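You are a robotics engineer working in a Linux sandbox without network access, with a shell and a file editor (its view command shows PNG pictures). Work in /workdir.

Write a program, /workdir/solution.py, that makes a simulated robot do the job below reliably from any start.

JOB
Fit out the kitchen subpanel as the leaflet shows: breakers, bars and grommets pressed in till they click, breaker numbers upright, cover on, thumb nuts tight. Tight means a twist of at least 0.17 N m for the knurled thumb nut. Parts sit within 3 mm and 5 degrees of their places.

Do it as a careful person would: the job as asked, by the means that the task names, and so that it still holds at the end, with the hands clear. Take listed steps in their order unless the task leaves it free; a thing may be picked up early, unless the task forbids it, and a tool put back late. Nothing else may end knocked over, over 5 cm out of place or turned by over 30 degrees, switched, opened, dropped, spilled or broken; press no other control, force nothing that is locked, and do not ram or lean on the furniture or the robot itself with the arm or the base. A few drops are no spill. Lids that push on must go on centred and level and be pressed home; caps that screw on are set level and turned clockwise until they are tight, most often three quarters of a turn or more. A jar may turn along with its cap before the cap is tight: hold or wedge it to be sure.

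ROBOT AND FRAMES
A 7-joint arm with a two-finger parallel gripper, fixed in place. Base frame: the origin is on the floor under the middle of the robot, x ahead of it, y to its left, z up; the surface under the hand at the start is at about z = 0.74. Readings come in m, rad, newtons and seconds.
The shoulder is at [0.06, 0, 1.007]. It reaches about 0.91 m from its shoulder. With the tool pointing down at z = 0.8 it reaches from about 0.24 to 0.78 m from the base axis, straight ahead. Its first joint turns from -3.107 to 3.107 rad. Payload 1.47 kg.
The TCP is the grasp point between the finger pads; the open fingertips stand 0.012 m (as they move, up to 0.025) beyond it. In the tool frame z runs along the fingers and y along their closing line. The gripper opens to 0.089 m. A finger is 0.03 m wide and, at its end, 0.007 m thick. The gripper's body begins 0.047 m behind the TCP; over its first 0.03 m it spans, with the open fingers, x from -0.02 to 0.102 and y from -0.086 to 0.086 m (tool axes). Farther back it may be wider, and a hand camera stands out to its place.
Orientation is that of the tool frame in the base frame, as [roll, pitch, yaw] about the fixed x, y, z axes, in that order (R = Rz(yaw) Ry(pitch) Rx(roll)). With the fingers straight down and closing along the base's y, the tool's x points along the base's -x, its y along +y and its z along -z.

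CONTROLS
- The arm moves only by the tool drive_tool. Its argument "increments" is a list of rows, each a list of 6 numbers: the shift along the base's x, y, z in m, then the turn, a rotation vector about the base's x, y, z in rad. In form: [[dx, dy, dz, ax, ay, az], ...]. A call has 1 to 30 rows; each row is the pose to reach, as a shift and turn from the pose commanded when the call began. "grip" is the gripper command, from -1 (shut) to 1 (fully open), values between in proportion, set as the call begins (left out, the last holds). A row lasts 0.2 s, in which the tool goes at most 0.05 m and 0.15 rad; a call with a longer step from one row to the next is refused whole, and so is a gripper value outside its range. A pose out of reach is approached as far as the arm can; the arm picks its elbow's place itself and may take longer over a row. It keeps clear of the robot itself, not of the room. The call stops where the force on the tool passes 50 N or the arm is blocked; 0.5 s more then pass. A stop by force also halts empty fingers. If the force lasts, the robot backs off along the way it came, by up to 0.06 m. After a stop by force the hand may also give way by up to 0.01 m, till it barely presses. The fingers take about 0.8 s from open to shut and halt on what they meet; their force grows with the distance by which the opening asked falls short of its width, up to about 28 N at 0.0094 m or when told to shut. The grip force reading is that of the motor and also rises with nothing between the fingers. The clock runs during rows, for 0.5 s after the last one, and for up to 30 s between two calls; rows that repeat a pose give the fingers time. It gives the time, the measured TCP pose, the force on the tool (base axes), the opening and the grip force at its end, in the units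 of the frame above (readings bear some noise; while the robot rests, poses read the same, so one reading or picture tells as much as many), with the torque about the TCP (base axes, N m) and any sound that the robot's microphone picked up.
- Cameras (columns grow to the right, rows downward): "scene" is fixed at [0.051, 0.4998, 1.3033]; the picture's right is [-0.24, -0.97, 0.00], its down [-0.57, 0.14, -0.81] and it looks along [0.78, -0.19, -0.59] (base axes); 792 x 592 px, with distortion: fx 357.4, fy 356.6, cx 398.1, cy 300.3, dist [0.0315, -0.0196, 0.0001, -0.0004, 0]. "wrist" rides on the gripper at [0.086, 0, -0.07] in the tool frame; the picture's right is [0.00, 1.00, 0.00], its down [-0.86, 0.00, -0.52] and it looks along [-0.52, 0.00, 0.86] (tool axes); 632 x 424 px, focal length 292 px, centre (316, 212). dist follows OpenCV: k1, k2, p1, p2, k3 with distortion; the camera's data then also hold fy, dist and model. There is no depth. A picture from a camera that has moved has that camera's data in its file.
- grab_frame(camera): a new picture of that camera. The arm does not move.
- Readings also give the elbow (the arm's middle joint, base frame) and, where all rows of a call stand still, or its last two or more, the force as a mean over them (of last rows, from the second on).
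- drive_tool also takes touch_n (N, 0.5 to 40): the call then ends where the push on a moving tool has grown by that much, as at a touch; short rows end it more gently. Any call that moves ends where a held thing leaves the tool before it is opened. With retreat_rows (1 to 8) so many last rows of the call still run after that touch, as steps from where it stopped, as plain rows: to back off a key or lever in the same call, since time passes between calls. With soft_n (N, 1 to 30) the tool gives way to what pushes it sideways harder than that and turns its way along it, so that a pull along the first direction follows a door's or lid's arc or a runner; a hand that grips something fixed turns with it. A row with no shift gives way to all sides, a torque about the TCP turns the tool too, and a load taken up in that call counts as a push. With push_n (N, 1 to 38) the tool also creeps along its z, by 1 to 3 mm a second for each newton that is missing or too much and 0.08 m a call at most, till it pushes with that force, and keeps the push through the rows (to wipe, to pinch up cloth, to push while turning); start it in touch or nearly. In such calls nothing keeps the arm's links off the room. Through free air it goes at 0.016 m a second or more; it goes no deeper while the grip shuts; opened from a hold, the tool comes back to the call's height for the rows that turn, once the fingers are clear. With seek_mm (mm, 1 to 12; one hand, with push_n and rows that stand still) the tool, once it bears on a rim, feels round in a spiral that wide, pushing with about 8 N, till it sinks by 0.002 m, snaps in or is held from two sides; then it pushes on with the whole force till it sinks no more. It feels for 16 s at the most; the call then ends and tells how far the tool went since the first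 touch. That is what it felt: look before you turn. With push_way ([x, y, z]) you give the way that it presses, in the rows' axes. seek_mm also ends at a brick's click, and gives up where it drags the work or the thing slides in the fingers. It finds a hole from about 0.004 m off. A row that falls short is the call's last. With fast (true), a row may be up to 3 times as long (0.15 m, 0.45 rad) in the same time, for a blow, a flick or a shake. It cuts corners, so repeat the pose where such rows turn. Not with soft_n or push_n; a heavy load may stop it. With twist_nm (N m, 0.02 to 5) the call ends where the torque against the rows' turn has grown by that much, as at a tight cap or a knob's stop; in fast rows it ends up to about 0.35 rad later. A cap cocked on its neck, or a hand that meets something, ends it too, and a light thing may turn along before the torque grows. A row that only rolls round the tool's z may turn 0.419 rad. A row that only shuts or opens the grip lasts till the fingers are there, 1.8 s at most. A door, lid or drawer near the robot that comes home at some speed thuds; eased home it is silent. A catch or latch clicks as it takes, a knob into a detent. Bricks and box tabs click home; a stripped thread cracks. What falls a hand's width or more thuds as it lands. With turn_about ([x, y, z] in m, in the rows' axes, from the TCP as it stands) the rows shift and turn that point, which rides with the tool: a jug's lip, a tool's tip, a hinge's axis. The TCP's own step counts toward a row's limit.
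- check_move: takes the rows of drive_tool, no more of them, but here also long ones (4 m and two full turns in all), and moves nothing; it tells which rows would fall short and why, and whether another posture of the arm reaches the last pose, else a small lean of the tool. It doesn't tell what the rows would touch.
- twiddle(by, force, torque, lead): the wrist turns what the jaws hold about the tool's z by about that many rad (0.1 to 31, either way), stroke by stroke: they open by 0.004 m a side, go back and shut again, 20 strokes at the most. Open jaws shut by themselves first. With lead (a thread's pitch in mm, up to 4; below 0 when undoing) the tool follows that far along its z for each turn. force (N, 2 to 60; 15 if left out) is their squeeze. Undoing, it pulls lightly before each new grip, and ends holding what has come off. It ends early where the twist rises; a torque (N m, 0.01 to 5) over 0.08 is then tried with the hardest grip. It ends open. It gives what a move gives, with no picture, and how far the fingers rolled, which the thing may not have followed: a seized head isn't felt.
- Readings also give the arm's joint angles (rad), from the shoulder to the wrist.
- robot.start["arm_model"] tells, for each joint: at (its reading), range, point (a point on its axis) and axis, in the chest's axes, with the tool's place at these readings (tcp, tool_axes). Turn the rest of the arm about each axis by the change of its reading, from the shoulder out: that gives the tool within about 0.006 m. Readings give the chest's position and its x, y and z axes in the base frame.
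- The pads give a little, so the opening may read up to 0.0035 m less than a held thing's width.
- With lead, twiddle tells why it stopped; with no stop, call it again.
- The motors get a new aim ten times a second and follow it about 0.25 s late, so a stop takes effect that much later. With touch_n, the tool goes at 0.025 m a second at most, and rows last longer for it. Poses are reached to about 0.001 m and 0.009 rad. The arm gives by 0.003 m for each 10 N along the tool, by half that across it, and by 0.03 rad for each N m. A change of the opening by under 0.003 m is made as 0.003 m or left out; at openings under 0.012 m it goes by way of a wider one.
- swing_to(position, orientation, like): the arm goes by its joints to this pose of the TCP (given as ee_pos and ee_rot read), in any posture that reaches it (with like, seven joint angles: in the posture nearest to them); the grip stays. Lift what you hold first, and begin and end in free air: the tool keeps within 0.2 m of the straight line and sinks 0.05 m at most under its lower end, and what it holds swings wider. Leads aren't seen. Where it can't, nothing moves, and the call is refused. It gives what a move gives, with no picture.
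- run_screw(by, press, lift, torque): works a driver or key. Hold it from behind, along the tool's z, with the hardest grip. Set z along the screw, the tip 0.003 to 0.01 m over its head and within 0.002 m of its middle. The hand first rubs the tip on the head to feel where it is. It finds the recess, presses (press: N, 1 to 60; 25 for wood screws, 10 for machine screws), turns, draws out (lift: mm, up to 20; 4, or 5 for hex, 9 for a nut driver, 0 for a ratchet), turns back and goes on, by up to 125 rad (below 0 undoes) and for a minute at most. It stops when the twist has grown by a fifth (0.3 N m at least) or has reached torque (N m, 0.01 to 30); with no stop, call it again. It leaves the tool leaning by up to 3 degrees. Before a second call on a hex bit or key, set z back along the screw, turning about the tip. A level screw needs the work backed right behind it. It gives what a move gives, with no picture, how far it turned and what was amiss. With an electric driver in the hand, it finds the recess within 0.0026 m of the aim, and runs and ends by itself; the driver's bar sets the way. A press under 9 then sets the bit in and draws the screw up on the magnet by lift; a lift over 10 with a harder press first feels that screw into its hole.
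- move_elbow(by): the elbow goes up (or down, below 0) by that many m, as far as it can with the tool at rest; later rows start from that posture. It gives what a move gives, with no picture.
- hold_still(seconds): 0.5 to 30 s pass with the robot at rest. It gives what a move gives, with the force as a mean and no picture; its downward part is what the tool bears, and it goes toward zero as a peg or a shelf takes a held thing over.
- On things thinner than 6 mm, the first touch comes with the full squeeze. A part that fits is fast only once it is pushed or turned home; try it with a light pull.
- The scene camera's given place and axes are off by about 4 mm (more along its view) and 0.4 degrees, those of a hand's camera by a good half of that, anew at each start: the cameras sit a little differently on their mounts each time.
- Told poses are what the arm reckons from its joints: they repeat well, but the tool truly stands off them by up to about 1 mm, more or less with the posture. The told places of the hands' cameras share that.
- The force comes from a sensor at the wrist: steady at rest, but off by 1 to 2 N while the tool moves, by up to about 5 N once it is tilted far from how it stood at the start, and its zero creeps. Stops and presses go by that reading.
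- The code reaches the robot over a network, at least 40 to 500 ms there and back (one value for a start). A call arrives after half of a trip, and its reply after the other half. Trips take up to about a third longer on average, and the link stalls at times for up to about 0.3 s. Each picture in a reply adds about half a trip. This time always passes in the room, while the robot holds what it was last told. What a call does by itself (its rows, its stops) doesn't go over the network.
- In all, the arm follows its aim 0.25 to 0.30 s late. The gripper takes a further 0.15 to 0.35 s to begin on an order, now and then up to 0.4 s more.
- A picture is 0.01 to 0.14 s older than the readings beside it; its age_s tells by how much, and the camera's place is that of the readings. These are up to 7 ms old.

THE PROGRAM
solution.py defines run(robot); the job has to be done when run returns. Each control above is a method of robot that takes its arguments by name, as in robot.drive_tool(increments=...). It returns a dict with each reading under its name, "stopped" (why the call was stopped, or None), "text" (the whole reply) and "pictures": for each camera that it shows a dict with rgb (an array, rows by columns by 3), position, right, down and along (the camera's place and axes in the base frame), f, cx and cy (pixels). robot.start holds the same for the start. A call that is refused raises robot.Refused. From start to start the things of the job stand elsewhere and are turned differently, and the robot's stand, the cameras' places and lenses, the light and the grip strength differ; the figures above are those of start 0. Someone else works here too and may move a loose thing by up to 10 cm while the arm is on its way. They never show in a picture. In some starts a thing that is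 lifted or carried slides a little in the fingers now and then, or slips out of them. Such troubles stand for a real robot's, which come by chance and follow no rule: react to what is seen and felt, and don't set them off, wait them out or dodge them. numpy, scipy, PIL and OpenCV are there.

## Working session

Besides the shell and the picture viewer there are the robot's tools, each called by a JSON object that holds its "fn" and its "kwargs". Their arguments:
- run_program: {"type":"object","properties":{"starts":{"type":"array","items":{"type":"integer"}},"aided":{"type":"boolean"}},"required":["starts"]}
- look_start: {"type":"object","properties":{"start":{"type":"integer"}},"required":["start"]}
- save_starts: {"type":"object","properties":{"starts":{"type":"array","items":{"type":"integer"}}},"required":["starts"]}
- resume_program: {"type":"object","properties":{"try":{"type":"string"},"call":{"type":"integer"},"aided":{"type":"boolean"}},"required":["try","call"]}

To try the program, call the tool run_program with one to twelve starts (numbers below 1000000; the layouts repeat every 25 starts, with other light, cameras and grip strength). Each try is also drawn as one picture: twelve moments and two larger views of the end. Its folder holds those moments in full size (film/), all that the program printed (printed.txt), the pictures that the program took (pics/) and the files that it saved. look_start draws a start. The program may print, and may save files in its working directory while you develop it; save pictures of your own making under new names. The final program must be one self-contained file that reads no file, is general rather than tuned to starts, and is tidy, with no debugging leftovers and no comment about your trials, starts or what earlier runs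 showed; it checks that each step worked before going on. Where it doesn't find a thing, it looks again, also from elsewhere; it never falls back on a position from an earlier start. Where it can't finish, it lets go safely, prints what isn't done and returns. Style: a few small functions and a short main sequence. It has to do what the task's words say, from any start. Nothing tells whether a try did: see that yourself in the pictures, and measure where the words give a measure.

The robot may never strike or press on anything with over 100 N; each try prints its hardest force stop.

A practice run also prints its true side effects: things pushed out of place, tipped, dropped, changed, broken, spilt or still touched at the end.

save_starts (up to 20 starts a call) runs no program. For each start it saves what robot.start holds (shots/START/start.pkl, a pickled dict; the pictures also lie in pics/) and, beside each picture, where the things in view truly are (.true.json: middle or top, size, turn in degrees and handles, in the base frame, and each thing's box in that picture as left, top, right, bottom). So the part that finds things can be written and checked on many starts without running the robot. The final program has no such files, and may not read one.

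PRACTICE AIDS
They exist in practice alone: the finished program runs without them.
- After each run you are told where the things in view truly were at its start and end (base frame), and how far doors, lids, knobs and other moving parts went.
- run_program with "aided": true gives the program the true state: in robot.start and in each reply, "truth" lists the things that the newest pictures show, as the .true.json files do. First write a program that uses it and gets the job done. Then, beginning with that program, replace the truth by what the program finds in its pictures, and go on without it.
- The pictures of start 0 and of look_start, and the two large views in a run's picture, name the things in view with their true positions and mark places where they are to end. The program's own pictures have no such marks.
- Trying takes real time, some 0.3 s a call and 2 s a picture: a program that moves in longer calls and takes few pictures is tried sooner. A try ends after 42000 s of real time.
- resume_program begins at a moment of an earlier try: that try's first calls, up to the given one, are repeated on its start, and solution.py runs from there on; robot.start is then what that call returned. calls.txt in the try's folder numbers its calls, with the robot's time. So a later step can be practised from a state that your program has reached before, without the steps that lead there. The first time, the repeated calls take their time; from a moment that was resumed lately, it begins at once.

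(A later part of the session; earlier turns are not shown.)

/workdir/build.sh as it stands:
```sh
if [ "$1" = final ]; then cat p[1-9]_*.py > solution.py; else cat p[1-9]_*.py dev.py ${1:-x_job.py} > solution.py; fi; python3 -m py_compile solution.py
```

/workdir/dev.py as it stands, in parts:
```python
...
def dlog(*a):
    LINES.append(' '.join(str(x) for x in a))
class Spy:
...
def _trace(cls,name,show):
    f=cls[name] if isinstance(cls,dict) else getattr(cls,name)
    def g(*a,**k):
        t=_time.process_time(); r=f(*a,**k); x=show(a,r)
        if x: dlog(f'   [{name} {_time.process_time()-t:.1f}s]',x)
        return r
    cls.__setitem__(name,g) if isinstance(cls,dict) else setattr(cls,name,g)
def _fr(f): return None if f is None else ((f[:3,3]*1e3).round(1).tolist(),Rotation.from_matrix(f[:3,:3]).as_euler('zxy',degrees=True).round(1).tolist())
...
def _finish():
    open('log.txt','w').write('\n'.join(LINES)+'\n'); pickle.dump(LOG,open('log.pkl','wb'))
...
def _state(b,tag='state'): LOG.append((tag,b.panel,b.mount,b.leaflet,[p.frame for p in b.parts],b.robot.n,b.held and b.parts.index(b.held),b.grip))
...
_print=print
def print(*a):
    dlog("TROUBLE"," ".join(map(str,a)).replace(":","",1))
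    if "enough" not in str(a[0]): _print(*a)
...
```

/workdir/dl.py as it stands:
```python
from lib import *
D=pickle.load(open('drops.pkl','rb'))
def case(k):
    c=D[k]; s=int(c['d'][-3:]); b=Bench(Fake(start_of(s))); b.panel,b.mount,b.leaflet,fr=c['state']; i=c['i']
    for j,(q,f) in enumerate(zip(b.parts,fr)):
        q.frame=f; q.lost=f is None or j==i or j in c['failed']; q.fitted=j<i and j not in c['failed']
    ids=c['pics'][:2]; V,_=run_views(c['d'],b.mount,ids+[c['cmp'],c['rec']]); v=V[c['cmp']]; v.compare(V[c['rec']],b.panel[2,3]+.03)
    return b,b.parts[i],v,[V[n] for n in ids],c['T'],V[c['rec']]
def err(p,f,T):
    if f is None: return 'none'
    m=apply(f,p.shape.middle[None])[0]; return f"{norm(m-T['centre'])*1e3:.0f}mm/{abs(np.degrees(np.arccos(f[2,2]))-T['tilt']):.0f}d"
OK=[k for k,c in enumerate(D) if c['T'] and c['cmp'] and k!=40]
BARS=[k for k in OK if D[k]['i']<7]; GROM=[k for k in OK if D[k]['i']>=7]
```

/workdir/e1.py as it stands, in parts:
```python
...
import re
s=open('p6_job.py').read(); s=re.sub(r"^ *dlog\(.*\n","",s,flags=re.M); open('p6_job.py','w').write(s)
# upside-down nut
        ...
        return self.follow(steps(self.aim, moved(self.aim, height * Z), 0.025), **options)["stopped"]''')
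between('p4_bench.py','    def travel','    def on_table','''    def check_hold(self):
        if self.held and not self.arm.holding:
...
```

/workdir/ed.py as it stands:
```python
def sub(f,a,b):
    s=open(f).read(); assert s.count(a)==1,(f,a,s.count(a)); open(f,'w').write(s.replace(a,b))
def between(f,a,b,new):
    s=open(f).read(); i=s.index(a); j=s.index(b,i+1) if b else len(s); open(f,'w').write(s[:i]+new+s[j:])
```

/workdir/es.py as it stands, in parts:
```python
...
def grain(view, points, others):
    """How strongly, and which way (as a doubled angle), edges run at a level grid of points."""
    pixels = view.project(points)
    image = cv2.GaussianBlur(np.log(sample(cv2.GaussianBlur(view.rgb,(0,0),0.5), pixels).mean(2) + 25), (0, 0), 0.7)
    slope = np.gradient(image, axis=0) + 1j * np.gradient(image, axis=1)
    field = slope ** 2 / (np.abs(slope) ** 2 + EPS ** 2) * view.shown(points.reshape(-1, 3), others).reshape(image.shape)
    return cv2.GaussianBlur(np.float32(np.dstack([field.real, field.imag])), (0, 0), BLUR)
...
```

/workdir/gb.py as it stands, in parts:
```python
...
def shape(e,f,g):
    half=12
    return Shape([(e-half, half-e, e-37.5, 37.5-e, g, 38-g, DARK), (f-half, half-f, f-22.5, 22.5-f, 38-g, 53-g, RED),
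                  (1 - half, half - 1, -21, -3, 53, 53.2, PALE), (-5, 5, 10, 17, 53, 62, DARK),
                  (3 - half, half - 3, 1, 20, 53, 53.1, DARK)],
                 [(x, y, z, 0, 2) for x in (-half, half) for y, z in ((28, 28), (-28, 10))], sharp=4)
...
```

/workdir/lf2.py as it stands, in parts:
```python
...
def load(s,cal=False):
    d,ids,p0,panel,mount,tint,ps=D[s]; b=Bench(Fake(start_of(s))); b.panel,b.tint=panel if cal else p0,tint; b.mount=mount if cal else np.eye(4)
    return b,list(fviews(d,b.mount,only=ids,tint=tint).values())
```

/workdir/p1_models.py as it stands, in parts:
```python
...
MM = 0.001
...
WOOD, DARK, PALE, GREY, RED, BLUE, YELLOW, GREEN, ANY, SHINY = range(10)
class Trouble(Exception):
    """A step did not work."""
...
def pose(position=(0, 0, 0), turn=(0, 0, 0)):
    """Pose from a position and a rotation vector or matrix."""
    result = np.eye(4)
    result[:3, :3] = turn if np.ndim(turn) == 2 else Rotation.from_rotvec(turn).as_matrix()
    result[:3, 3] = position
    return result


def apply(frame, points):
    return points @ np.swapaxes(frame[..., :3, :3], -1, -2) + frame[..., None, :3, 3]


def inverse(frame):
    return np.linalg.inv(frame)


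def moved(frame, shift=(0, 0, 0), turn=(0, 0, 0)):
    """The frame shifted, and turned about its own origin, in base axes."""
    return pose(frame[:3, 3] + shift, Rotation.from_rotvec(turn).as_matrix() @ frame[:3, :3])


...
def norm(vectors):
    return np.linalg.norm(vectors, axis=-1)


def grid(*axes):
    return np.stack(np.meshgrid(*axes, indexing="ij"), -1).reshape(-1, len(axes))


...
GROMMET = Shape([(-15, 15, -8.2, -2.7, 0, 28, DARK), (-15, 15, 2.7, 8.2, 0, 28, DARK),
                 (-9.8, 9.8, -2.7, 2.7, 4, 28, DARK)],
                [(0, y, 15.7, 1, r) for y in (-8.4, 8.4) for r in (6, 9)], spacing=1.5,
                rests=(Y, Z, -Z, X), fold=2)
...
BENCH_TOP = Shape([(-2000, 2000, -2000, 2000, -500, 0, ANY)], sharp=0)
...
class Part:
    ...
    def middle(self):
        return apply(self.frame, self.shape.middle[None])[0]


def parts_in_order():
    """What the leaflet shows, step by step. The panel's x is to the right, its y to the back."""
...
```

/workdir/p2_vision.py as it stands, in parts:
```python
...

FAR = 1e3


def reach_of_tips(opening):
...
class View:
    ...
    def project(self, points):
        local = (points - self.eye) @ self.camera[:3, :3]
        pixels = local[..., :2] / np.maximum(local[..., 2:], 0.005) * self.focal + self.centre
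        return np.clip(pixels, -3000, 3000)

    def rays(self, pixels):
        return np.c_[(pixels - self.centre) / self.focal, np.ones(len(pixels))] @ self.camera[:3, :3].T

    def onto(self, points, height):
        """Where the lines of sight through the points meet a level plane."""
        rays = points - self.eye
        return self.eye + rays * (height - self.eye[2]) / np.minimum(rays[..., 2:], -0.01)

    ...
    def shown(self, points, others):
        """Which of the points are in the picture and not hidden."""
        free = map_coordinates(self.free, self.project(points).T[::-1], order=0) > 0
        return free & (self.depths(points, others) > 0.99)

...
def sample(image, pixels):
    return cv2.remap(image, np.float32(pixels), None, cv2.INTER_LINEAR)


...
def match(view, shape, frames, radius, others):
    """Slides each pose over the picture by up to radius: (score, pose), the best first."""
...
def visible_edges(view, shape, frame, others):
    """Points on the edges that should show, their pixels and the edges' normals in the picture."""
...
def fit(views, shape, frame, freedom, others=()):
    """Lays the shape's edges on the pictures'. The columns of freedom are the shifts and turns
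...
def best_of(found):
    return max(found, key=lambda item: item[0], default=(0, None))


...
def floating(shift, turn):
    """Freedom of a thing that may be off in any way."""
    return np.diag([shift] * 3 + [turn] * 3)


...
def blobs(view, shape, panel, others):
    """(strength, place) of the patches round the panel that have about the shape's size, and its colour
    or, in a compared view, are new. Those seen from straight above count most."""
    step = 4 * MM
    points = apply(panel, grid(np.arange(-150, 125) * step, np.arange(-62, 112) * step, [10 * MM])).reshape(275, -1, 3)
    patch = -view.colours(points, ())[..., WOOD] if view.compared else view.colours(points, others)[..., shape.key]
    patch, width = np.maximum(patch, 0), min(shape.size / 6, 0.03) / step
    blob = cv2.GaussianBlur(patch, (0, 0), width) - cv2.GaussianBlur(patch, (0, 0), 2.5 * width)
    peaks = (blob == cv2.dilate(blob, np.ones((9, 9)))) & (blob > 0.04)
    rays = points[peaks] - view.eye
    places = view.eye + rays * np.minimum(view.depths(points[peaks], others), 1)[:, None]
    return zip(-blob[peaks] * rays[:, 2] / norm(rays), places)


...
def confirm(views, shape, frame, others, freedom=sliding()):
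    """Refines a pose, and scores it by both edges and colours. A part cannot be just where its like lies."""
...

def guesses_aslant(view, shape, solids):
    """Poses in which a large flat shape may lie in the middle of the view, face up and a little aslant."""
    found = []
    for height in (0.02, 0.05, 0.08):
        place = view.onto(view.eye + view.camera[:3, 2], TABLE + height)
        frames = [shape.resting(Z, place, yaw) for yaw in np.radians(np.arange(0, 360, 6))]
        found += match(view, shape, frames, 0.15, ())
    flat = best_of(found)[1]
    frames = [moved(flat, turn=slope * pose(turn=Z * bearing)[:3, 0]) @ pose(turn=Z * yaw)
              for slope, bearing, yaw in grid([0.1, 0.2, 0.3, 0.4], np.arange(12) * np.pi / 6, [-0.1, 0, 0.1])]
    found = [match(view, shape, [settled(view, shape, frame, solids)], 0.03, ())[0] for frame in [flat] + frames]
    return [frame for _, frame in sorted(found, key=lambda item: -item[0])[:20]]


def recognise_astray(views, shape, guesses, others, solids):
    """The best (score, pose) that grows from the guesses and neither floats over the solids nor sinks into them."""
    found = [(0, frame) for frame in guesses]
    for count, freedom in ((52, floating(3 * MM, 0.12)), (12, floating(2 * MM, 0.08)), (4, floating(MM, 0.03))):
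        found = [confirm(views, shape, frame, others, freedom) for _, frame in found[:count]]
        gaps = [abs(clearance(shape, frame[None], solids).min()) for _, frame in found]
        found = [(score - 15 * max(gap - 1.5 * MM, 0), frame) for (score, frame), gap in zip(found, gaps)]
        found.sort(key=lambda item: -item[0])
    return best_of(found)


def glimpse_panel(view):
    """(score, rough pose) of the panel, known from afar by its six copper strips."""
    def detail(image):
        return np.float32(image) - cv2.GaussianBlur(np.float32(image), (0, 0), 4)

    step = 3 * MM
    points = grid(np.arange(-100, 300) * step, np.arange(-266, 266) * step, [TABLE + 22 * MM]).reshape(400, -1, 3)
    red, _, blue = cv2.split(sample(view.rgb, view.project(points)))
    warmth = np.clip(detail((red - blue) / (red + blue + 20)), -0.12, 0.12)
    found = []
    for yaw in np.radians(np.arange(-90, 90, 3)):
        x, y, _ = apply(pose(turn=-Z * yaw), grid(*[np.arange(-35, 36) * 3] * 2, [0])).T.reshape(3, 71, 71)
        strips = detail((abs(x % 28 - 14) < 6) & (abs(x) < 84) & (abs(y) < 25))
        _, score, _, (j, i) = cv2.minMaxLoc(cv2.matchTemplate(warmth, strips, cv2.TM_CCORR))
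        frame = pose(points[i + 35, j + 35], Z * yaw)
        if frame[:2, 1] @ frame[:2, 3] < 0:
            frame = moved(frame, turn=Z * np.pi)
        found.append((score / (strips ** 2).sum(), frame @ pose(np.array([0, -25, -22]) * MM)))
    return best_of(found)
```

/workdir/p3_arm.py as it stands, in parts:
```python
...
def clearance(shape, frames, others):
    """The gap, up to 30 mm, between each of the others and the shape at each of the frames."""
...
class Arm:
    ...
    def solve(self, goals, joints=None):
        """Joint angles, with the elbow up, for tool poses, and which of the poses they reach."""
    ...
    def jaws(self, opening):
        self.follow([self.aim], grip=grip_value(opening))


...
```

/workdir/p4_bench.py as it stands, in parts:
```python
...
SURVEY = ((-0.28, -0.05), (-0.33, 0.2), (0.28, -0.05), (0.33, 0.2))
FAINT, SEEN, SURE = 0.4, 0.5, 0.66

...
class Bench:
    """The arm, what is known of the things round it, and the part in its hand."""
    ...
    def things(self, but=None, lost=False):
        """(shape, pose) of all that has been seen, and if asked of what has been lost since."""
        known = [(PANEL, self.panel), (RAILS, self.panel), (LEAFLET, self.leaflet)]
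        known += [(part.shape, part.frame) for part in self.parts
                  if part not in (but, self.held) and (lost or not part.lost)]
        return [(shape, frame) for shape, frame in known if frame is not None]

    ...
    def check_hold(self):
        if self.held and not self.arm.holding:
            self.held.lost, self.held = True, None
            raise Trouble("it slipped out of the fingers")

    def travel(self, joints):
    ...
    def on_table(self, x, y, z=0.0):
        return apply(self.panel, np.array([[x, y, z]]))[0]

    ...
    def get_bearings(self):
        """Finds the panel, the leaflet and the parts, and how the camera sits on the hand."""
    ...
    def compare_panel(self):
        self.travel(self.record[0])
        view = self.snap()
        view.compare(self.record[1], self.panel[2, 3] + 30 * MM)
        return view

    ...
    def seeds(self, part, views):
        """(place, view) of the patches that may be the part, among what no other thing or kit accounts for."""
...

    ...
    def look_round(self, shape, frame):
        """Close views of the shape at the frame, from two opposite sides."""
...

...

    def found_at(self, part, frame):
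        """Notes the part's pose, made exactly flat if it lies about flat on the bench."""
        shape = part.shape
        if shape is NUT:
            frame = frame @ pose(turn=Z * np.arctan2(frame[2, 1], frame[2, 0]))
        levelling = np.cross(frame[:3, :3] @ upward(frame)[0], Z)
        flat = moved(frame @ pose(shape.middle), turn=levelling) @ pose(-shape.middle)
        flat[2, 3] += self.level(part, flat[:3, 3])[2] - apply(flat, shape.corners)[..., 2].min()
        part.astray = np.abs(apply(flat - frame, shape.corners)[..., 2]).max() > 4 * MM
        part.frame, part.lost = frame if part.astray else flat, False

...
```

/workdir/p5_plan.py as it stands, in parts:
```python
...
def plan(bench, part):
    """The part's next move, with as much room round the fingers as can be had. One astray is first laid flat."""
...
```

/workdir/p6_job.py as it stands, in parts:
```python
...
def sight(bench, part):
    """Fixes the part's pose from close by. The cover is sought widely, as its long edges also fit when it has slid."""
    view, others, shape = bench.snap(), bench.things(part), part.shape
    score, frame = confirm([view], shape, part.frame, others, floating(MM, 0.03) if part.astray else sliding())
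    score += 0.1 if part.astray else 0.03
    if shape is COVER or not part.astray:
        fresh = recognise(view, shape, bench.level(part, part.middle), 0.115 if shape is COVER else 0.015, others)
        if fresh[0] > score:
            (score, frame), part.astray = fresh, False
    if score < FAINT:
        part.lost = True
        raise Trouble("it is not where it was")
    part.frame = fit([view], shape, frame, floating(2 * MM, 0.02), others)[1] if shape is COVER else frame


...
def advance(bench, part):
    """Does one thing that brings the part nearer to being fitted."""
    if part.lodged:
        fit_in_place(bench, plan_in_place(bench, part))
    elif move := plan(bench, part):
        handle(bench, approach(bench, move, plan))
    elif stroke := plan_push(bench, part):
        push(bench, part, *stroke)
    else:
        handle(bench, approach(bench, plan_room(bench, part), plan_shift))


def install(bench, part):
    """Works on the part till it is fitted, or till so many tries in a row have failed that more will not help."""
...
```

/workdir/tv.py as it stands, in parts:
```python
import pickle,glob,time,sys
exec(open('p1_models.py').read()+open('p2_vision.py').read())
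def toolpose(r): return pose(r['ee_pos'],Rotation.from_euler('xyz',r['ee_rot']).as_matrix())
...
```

View /workdir/v/a.png

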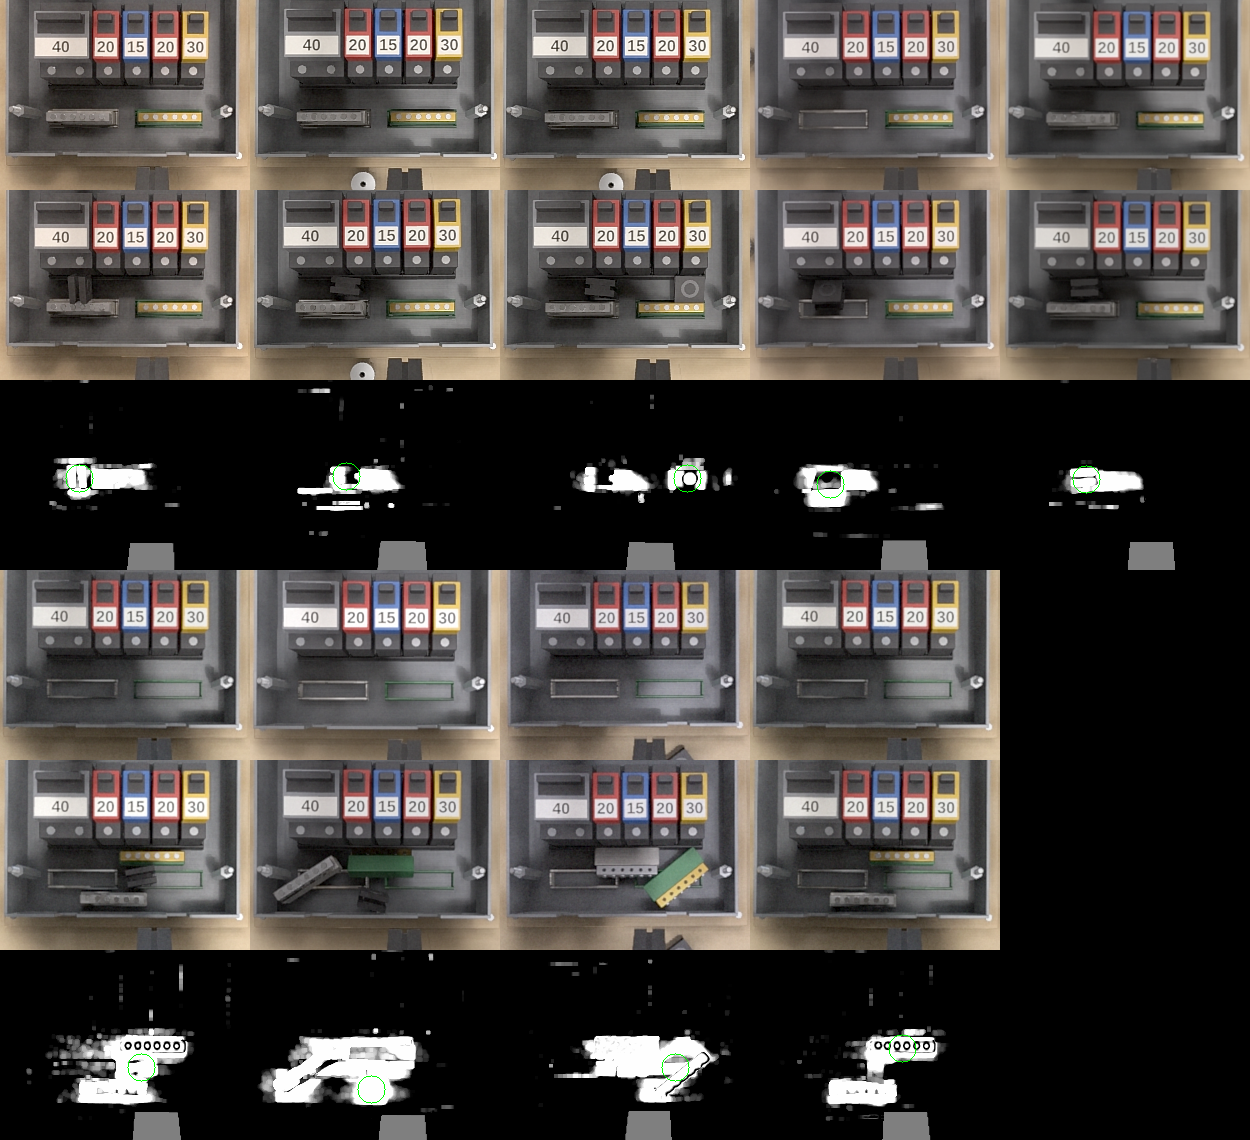

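```bash
cd /workdir && export OMP_NUM_THREADS=1 OPENBLAS_NUM_THREADS=1; cp -r /dev/null /dev/null 2>/dev/null; mkdir -p old/c14 && cp p?_*.py old/c14/ && python3 - <<'E'
from ed import *
sub('p2_vision.py','''def guesses_aslant(''','''def grain(view, points):
    """How strongly, and which way (as a doubled angle), edges run at a level grid of points."""
    image = sample(cv2.GaussianBlur(view.rgb, (0, 0), 0.5), view.project(points)).mean(2)
    along_x, along_y = np.gradient(cv2.GaussianBlur(np.log(image + 25), (0, 0), 0.7))
    field = (along_x + 1j * along_y) ** 2 / (along_x ** 2 + along_y ** 2 + 0.02 ** 2)
    field *= view.shown(points.reshape(-1, 3), ()).reshape(image.shape)
    return cv2.GaussianBlur(np.float32(np.dstack([field.real, field.imag])), (0, 0), 1.2)


def match_edges(views, grains, shape, frame, cells, lifts):
    """For each lift of the pose, the (score, pose) at which its edges run best along the grain of all the views."""
    centre, width = apply(frame, shape.middle[None])[0], len(grains[0]) - 2 * cells
    scores, count = np.zeros((len(lifts), width, width), np.float32), 20
    for view, field in zip(views, grains):
        points, pixels, normals = visible_edges(view, shape, frame, ())
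        points = view.onto(points, centre[2])
        runs = (view.onto(view.eye + view.rays(pixels + normals[:, ::-1] * [1, -1]), centre[2]) - points) @ [1, 1j, 0]
        across, template = -(runs / np.abs(runs)) ** 2, np.zeros((2 * cells + 1, 2 * cells + 1, 2), np.float32)
        index = np.clip(np.rint((points - centre)[:, :2] / MM).astype(int) + cells, 0, 2 * cells)
        np.add.at(template, tuple(index.T), np.c_[across.real, across.imag])
        score, count = cv2.matchTemplate(field, template, cv2.TM_CCORR), count + len(points)
        drift = (centre - view.eye)[1::-1] / (centre - view.eye)[2] / MM
        scores += [cv2.warpAffine(score, np.c_[np.eye(2), lift * drift], score.shape) for lift in lifts]
    peaks = [cv2.minMaxLoc(layer / count)[1::2] for layer in scores]
    return [(score, moved(frame, ((i - width // 2) * MM, (j - width // 2) * MM, lift)))
            for (score, (j, i)), lift in zip(peaks, lifts)]


def guesses_by_edges(views, shape, place, panel, solids):
    """Poses, with one axis level, in which a bar or grommet may bear on the solids near the place."""
    cells, slender = int(0.65 * shape.size / MM), shape is not GROMMET
    axis = np.arange(-cells - REACH, cells + REACH + 1) * MM
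    grains = [grain(view, place + grid(axis, axis, [0]).reshape(len(axis), -1, 3)) for view in views]
    angles = grid(range(0, 180, 9), range(0, 360, 15)) if slender else grid(*[range(0, 180, 15)] * 2)
    frames = [pose(place, panel[:3, :3]) @ pose(turn=Z * yaw) @ pose(turn=X * roll) @ pose(turn=hinge * np.pi / 2)
              @ pose(-shape.middle) for yaw, roll in np.radians(angles) for hinge in ([X] if slender else [X, Y, Z])]
    found = [item for frame in frames for item in match_edges(views, grains, shape, frame, cells, LIFTS)]
    frames = np.array([frame for _, frame in sorted(found, key=lambda item: -item[0])[:1500]])
    guesses = []
    for frame in frames[np.abs(clearance(shape, frames, solids).min(0)) < 3.3 * MM]:
        if len(guesses) < 40 and all(norm(apply(frame - other, shape.bounds)).max() > 5 * MM for other in guesses):
            guesses.append(frame)
    return guesses


def guesses_aslant(''')
sub('p2_vision.py','FAR = 1e3\n','FAR = 1e3\nREACH, LIFTS = 42, np.arange(-8, 26, 3) * MM\n')
E
cat > es2.py <<'E'
from dl import *
SKIP={32,35,23,31,16}
def new_of(v,sh,f,others):
    pts=apply(f,grid(*np.linspace(*sh.bounds,5).T)); return float(map_coordinates(-v.maps[...,WOOD],v.project(pts).T[::-1],order=1).mean())
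R={}
for k in [k for k in BARS+GROM][int(sys.argv[1])::2]:
    b,p,v,close,T,_=case(k); sh=p.shape; others=b.things(p); solids=others+[(BENCH_TOP,b.panel)]; t0=time.time()
    S=[v.onto(s,s[2]+.017) for s,_ in b.seeds(p,[v])[:3]]
    place=S[0] if k not in SKIP else min(S,key=lambda s:norm(s-T['centre']))
    views=[v]+close; G=guesses_by_edges(views,sh,place,b.panel,solids); t1=time.time(); out=[]
    for f in G:
        e,f=fit(views,sh,f,floating(1.5*MM,.07),others); gap=abs(clearance(sh,f[None],solids).min())
        out.append((e-15*max(gap-1.5*MM,0),f,new_of(v,sh,f,others),match(v,sh,[f],0,others)[0][0],np.mean([match(w,sh,[f],0,others)[0][0] for w in close])))
    out.sort(key=lambda x:-x[0]); R[k]=out
    print(k,p.name,f'{t1-t0:.0f}+{time.time()-t1:.0f}s',[(f'{e:.2f} n{n:.1f} c{c:.2f}',err(p,f,T)) for e,f,n,c,_ in out[:2]],flush=True)
pickle.dump(R,open(f'es2_{sys.argv[1]}.pkl','wb'))
E
(timeout 560 python3 es2.py 0 > o0.txt 2>&1 &) ; timeout 560 python3 es2.py 1 > o1.txt 2>&1; sleep 15; cat o0.txt o1.txt | sort -k2,3 -k1n
```

```text
8 green bar 7+5s [('0.54 n0.9 c0.11', '1mm/1d'), ('0.54 n0.9 c0.11', '1mm/1d')]
11 green bar 8+5s [('0.70 n0.9 c0.18', '2mm/1d'), ('0.68 n0.9 c0.20', '2mm/1d')]
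14 green bar 7+5s [('0.74 n0.6 c0.33', '0mm/0d'), ('0.49 n0.6 c0.03', '11mm/71d')]
18 green bar 7+4s [('0.74 n0.6 c0.38', '1mm/2d'), ('0.73 n0.6 c0.38', '1mm/2d')]
23 green bar 9+6s [('0.73 n0.5 c0.37', '1mm/1d'), ('0.72 n0.5 c0.38', '2mm/0d')]
27 green bar 9+5s [('0.57 n0.7 c0.42', '2mm/1d'), ('0.51 n0.7 c0.42', '1mm/0d')]
31 green bar 8+4s [('0.60 n0.6 c-0.56', '4mm/178d'), ('0.60 n0.3 c-0.52', '6mm/177d')]
34 green bar 7+5s [('0.56 n0.8 c0.05', '2mm/1d'), ('0.56 n0.8 c0.06', '3mm/1d')]
38 green bar 8+7s [('0.70 n0.7 c0.39', '1mm/1d'), ('0.66 n0.7 c0.36', '1mm/4d')]
1 left grommet 5+4s [('0.31 n-0.2 c0.07', '26mm/89d'), ('0.31 n-0.2 c0.07', '26mm/89d')]
9 left grommet 6+5s [('0.47 n0.8 c0.38', '1mm/1d'), ('0.45 n-0.9 c0.43', '53mm/0d')]
12 left grommet 6+7s [('0.60 n0.6 c0.24', '2mm/32d'), ('0.59 n0.6 c0.26', '1mm/32d')]
15 left grommet 6+6s [('0.59 n0.5 c0.32', '1mm/2d'), ('0.59 n0.5 c0.30', '1mm/1d')]
19 left grommet 7+6s [('0.40 n-0.6 c0.42', '58mm/146d'), ('0.40 n-0.6 c0.47', '57mm/120d')]
21 left grommet 6+6s [('0.58 n0.4 c0.06', '2mm/1d'), ('0.45 n0.4 c0.09', '3mm/10d')]
24 left grommet 6+6s [('0.48 n0.9 c0.23', '36mm/96d'), ('0.48 n0.9 c0.23', '35mm/83d')]
28 left grommet 6+6s [('0.48 n0.7 c0.32', '8mm/2d'), ('0.46 n0.6 c0.31', '8mm/1d')]
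35 left grommet 6+5s [('0.29 n0.6 c0.36', '25mm/0d'), ('0.26 n-0.9 c-0.16', '27mm/77d')]
39 left grommet 7+7s [('0.43 n0.8 c0.29', '1mm/177d'), ('0.42 n0.7 c0.28', '3mm/1d')]
2 right grommet 7+6s [('0.49 n0.8 c0.18', '3mm/1d'), ('0.49 n0.7 c0.24', '1mm/0d')]
16 right grommet 6+6s [('0.67 n0.2 c0.29', '2mm/4d'), ('0.66 n0.2 c0.30', '2mm/7d')]
20 right grommet 7+6s [('0.59 n0.9 c0.28', '1mm/0d'), ('0.59 n0.9 c0.28', '1mm/0d')]
25 right grommet 6+6s [('0.54 n0.9 c0.52', '3mm/20d'), ('0.54 n0.9 c0.52', '3mm/21d')]
29 right grommet 7+6s [('0.37 n-0.7 c-0.35', '26mm/34d'), ('0.31 n-1.0 c0.31', '58mm/78d')]
32 right grommet 7+6s [('0.53 n0.8 c0.12', '2mm/0d'), ('0.51 n0.9 c0.12', '33mm/136d')]
36 right grommet 6+5s [('0.55 n0.7 c0.52', '2mm/2d'), ('0.44 n0.7 c0.44', '6mm/40d')]
0 white bar 9+6s [('0.69 n0.7 c0.46', '1mm/1d'), ('0.69 n0.7 c0.46', '1mm/1d')]
7 white bar 9+6s [('0.68 n0.9 c0.40', '1mm/1d'), ('0.68 n0.9 c0.40', '1mm/0d')]
10 white bar 8+4s [('0.32 n0.3 c0.08', '10mm/46d'), ('0.31 n-0.7 c-0.17', '33mm/51d')]
17 white bar 7+6s [('0.71 n0.7 c0.18', '2mm/2d'), ('0.71 n0.7 c0.18', '2mm/3d')]
22 white bar 7+7s [('0.71 n0.8 c0.21', '1mm/2d'), ('0.71 n0.8 c0.21', '1mm/2d')]
26 white bar 7+4s [('0.58 n0.7 c0.39', '2mm/3d'), ('0.57 n0.7 c0.39', '2mm/3d')]
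30 white bar 6+4s [('0.56 n0.6 c-0.53', '4mm/178d'), ('0.53 n0.5 c-0.45', '8mm/163d')]
33 white bar 7+4s [('0.62 n0.7 c-0.07', '1mm/1d'), ('0.54 n0.6 c-0.26', '3mm/168d')]
```

```bash
cd /workdir && export OMP_NUM_THREADS=1 OPENBLAS_NUM_THREADS=1; python3 - <<'E'
from ed import *
between('p2_vision.py','def grain(','def match_edges','''def grain(view, points):
    """How strongly, and which way (as a doubled angle), edges run at a level grid of points, and what stands out."""
    pixels = view.project(points)
    image = sample(cv2.GaussianBlur(view.rgb, (0, 0), 0.5), pixels).mean(2)
    along_x, along_y = np.gradient(cv2.GaussianBlur(np.log(image + 25), (0, 0), 0.7))
    field = (along_x + 1j * along_y) ** 2 / (along_x ** 2 + along_y ** 2 + 0.02 ** 2)
    field = np.dstack([field.real, field.imag, -0.25 * view.compared * sample(view.maps[..., WOOD], pixels)])
    field *= view.shown(points.reshape(-1, 3), ()).reshape(*image.shape, 1)
    return cv2.GaussianBlur(np.float32(field), (0, 0), 1.2)


''')
sub('p2_vision.py','2 * cells + 1, 2), np.float32)','2 * cells + 1, 3), np.float32)')
sub('p2_vision.py','np.c_[across.real, across.imag])','np.c_[across.real, across.imag, np.abs(across)])')
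E
(timeout 560 python3 es2.py 0 > o0.txt 2>&1 &) ; timeout 560 python3 es2.py 1 > o1.txt 2>&1; sleep 15
cat > es3.py <<'E'
from dl import *
R={**pickle.load(open('es2_0.pkl','rb')),**pickle.load(open('es2_1.pkl','rb'))}
P=parts_in_order()
def good(k,f):
    p=P[D[k]['i']]; T=D[k]['T']; m=apply(f,p.shape.middle[None])[0]; return norm(m-T['centre'])<.0042 and (p.shape is GROMMET or abs(np.degrees(np.arccos(f[2,2]))-T['tilt'])<12)
print('among',[(k,next((j for j,o in enumerate(R[k]) if good(k,o[1])),None)) for k in sorted(R) if not good(k,R[k][0][1])])
for a,b,c in ((0,0,0),(.1,0,0),(.2,0,0),(.3,0,0),(.2,.1,0),(.1,.1,.1),(.2,0,.2),(0,0,.3),(.15,0,.15)):
    S={k:max(((o[0]+a*o[3]+b*o[2]+c*o[4],good(k,o[1])) for o in R[k])) for k in R}
    print(a,b,c,sum(g for _,g in S.values()),'good',sorted(round(s,2) for s,g in S.values() if g)[:6],'bad',[(k,round(s,2)) for k,(s,g) in S.items() if not g])
E
python3 es3.py | sed 's/np.float64//g; s/[()]//g'
```

```text
among [10, None, 29, 8, 30, 6, 31, 4]
0 0 0 30 good [0.46, 0.47, 0.48, 0.49, 0.49, 0.52] bad [30, 0.56, 10, 0.37, 31, 0.6, 29, 0.38]
0.1 0 0 30 good [0.48, 0.51, 0.51, 0.52, 0.52, 0.54] bad [30, 0.51, 10, 0.4, 31, 0.55, 29, 0.41]
0.2 0 0 30 good [0.5, 0.53, 0.54, 0.55, 0.55, 0.55] bad [30, 0.5, 28, 0.55, 10, 0.43, 29, 0.45]
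0.3 0 0 29 good [0.52, 0.52, 0.56, 0.57, 0.58, 0.58] bad [30, 0.5, 2, 0.57, 28, 0.59, 10, 0.47, 29, 0.48]
0.2 0.1 0 31 good [0.58, 0.6, 0.61, 0.63, 0.63, 0.63] bad [30, 0.56, 10, 0.48, 29, 0.52]
0.1 0.1 0.1 31 good [0.6, 0.62, 0.63, 0.64, 0.65, 0.67] bad [30, 0.6, 10, 0.47, 29, 0.51]
0.2 0 0.2 28 good [0.54, 0.6, 0.63, 0.64, 0.66, 0.66] bad [8, 0.62, 30, 0.55, 28, 0.61, 10, 0.48, 34, 0.65, 29, 0.5]
0 0 0.3 30 good [0.56, 0.56, 0.6, 0.61, 0.65, 0.66] bad [8, 0.63, 10, 0.45, 34, 0.68, 29, 0.46]
0.15 0 0.15 31 good [0.54, 0.56, 0.57, 0.6, 0.61, 0.62] bad [30, 0.54, 10, 0.46, 29, 0.47]
```

```bash
cd /workdir && export OMP_NUM_THREADS=1 OPENBLAS_NUM_THREADS=1; python3 - <<'E'
from ed import *
between('p2_vision.py','def recognise_astray(','def glimpse_panel','''def unrest(shape, frame, solids):
    """What a pose loses in score if it floats over the solids or sinks into them."""
    return 15 * max(abs(clearance(shape, frame[None], solids).min()) - 1.5 * MM, 0)


def recognise_astray(views, shape, guesses, others, solids):
    """The best (score, pose) that grows from the guesses."""
    found = [(0, frame) for frame in guesses]
    for count, freedom in ((52, floating(3 * MM, 0.12)), (12, floating(2 * MM, 0.08)), (4, floating(MM, 0.03))):
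        found = [confirm(views, shape, frame, others, freedom) for _, frame in found[:count]]
        found = [(score - unrest(shape, frame, solids), frame) for score, frame in found]
        found.sort(key=lambda item: -item[0])
    return best_of(found)


def recognise_dim(views, shape, guesses, others):
    """The best (score, pose) that grows from the guesses, mainly by its edges. The first view tells what is new."""
    found, inside = [], grid(*np.linspace(*shape.bounds, 5).T)
    for guess in guesses:
        edges, frame = fit(views, shape, guess, floating(1.5 * MM, 0.07), others)
        old = sample(views[0].maps[..., WOOD], views[0].project(apply(frame, inside))[None]).mean()
        colours = match(views[0], shape, [frame], 0, others)[0][0]
        found.append((edges + 0.2 * colours - 0.1 * old - unrest(shape, frame, others), frame))
    return best_of(found)


''')
sub('p2_vision.py','''np.arange(-150, 125) * step, np.arange(-62, 112) * step, [10 * MM])).reshape(275, -1, 3)''','''np.arange(-150, 150) * step, np.arange(-62, 112) * step, [10 * MM])).reshape(300, -1, 3)''')
sub('p4_bench.py','''    def found_at(self''','''    def search_box(self, part):
        """Whether the bar or grommet has fallen into the box, where it is too dim to go by colours."""
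        view, shape, others = self.compare_panel(), part.shape, self.things(part)
        places = [view.onto(place, place[2] + 17 * MM) for place, _ in self.seeds(part, [view])]
        for place in [place for place in places if all(abs(inverse(self.panel)[:2] @ [*place, 1]) < BOX)][:1]:
            views = [view] + self.look_round(shape, pose(place - shape.middle))
            score, frame = recognise_dim(views, shape, guesses_by_edges(views, shape, place, self.panel, others), others)
            if score > 0.55:
                self.found_at(part, frame)
                return True

    def found_at(self''')
sub('p4_bench.py','FAINT, SEEN, SURE','BOX = np.array([0.115, 0.09])  # half its length and breadth\nFAINT, SEEN, SURE')
sub('p4_bench.py','''        if part.lodged:
            return
''','''        if part.lodged or (part.name.endswith(("bar", "grommet")) and self.search_box(part)):
            return
''')
sub('p6_job.py','floating(MM, 0.03) if part.astray','floating(0.7 * MM, 0.01) if part.astray')
E
cat > es4.py <<'E'
from dl import *
SKIP={32,35,23,31,16}
for k in [k for k in BARS+GROM][int(sys.argv[1])::2]:
    b,p,v,close,T,_=case(k); sh=p.shape; others=b.things(p); t0=time.time()
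    S=[v.onto(s,s[2]+.017) for s,_ in b.seeds(p,[v])]; S=[s for s in S if all(abs(inverse(b.panel)[:2]@[*s,1])<BOX)]
    place=S[0] if k not in SKIP else min(S,key=lambda s:norm(s-T['centre'])); views=[v]+close
    s,f=recognise_dim(views,sh,guesses_by_edges(views,sh,place,b.panel,others),others); txt=f'{k} {p.name} {s:.2f} {err(p,f,T)}'
    if s>.55:
        b.found_at(p,f); t0=time.time(); m=plan(b,p); txt+=f' plan {m and (round(m.width*1e3),round(m.slack*1e3),round(m.cost,1))} {time.time()-t0:.0f}s'
        txt+=' sight '+' '.join(f'{confirm([w],sh,f,others,floating(.7*MM,.01))[0]:.2f}' for w in close)
    c=inverse(b.panel)[:3]@[*T['centre'],1]
    if k not in SKIP and sys.argv[2:]:
        neg=b.on_table(c[0]+(.1 if c[0]<0 else -.1),-.045,.032)
        s,f=recognise_dim(views,sh,guesses_by_edges(views,sh,neg,b.panel,others),others); txt+=f' | NEG {s:.2f} {err(p,f,T)}'
    print(txt,flush=True)
E
(timeout 570 python3 es4.py 0 n > o0.txt 2>&1 &) ; timeout 570 python3 es4.py 1 n > o1.txt 2>&1; sleep 5; cat o0.txt o1.txt | sort -k2,3 -k1n
```

```text
8 green bar 0.65 1mm/1d plan (72, 4, np.float64(13.2)) 48s sight 0.44 0.38 | NEG 0.28 66mm/49d
11 green bar 0.83 2mm/1d plan (72, 7, np.float64(14.3)) 23s sight 0.45 0.49 | NEG 0.43 103mm/50d
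14 green bar 0.87 0mm/0d plan (30, 7, np.float64(10.0)) 22s sight 0.63 0.63 | NEG 0.44 81mm/82d
18 green bar 0.88 1mm/2d plan (37, 7, np.float64(6.9)) 20s sight 0.57 0.64 | NEG 0.39 101mm/94d
23 green bar 0.86 1mm/1d plan (30, 13, np.float64(5.7)) 1s sight 0.59 0.51
27 green bar 0.73 2mm/1d plan (30, 13, np.float64(3.3)) 1s sight 0.50 0.56 | NEG 0.30 98mm/76d
31 green bar 0.58 3mm/1d plan (66, 7, np.float64(6.4)) 30s sight 0.30 0.28
34 green bar 0.65 2mm/1d plan (70, 13, np.float64(5.9)) 2s sight 0.44 0.50 | NEG 0.55 78mm/116d
38 green bar 0.86 1mm/1d plan (72, 7, np.float64(9.5)) 24s sight 0.49 0.59 | NEG 0.38 84mm/111d
1 left grommet 0.67 2mm/4d plan (28, 4, np.float64(14.8)) 21s sight 0.35 0.60 | NEG 0.39 138mm/74d
9 left grommet 0.63 1mm/1d plan (37, 4, np.float64(16.8)) 24s sight 0.52 0.53 | NEG 0.52 120mm/71d
12 left grommet 0.71 2mm/32d plan (16, 7, np.float64(6.1)) 11s sight 0.58 0.59 | NEG 0.45 54mm/43d
15 left grommet 0.69 1mm/1d plan (32, 7, np.float64(13.1)) 12s sight 0.59 0.61 | NEG 0.41 118mm/177d
19 left grommet 0.75 1mm/116d plan (30, 4, np.float64(12.2)) 20s sight 0.00 0.54 | NEG 0.52 67mm/146d
21 left grommet 0.63 2mm/1d plan (30, 13, np.float64(4.3)) 1s sight 0.60 0.60 | NEG 0.40 119mm/0d
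35 left grommet 0.60 2mm/83d plan (28, 7, np.float64(6.2)) 7s sight 0.43 0.52
2 right grommet 0.61 1mm/0d plan (30, 7, np.float64(11.5)) 14s sight 0.48 0.53 | NEG 0.40 70mm/80d
25 right grommet 0.74 3mm/20d plan (30, 13, np.float64(3.4)) 1s sight 0.56 0.56 | NEG 0.40 68mm/1d
29 right grommet 0.52 8mm/19d | NEG 0.62 100mm/51d
0 white bar 0.85 1mm/1d plan (74, 7, np.float64(8.2)) 25s sight 0.51 0.58 | NEG 0.41 78mm/36d
7 white bar 0.85 1mm/1d plan (70, 13, np.float64(5.2)) 2s sight 0.66 0.70 | NEG 0.38 70mm/70d
10 white bar 0.48 16mm/22d | NEG 0.56 106mm/41d
17 white bar 0.81 2mm/2d plan (72, 7, np.float64(8.4)) 16s sight 0.59 0.51 | NEG 0.41 98mm/40d
22 white bar 0.83 1mm/2d plan (70, 7, np.float64(8.1)) 26s sight 0.61 0.68 | NEG 0.42 51mm/78d
26 white bar 0.73 2mm/3d plan (70, 13, np.float64(3.6)) 1s sight 0.54 0.35 | NEG 0.62 62mm/136d
30 white bar 0.56 5mm/156d plan (70, 7, np.float64(5.2)) 21s sight 0.20 0.43 | NEG 0.43 60mm/157d
33 white bar 0.68 1mm/1d plan (14, 13, np.float64(3.9)) 1s sight 0.38 0.39 | NEG 0.65 115mm/177d
```

```bash
cd /workdir && export OMP_NUM_THREADS=1 OPENBLAS_NUM_THREADS=1; python3 - <<'E'
from ed import *
sub('p2_vision.py','''        colours = match(views[0], shape, [frame], 0, others)[0][0]
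        found.append((edges + 0.2 * colours - 0.1 * old - unrest(shape, frame, others), frame))
''','''        if old < 0:
            colours = match(views[0], shape, [frame], 0, others)[0][0]
            found.append((edges + 0.2 * colours - 0.1 * old - unrest(shape, frame, others), frame))
''')
E
cat > x_box2.py <<'E'
def run(robot):
    b=Bench(Spy(robot)); rng=np.random.default_rng(int(abs(robot.start['pictures']['wrist']['rgb'].astype(int).sum()))%100000)
    todo=[5+int(rng.integers(2)),7,8]; real=carry; calls={}
    def staged(bench,move):
        i=bench.parts.index(move.part)
        if i in todo and move.final:
            arm=bench.arm; todo.remove(i); bench.travel(move.end)
            d=np.r_[rng.uniform(-.045,.045),rng.uniform(-.012,.028) if i<7 else rng.uniform(.012,.06),0]
            j,good=arm.solve(np.array([moved(arm.tool,bench.panel[:3,:3]@d,Z*rng.normal()*.25)]),arm.joints[None])
            if good[0]: bench.travel(j[0])
            arm.jaws(arm.opening+12*MM); dlog('DROP',move.part.name,'box'); _print('DROP',move.part.name); calls[move.part]=0; bench.check_hold()
        return real(bench,move)
    globals()['carry']=staged; rf=Bench.find
    def find(s,p,least):
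        if p in calls:
            calls[p]+=1
            if calls[p]>6: raise Trouble('enough')
        rf(s,p,least)
    Bench.find=find
    _trace(globals(),'plan_fishing',lambda a,r:('FISH',a[2],r and (round(r.width*1e3),round(r.cost,1))))
    _trace(globals(),'recognise_dim',lambda a,r:(f'{r[0]:.2f}',r[1] is not None and _fr(inverse(b.panel)@r[1]@pose(a[1].middle))))
    try:
        b.get_bearings(); _state(b)
        for p in b.parts[:9]:
            install(b,p); _finish()
    except Trouble as t: print(t)
    finally:
        _print('NOT DONE',[p.name for p in b.parts[:9] if not p.fitted]); _finish()
E
sh build.sh x_box2.py
```

```text
(no output)
```

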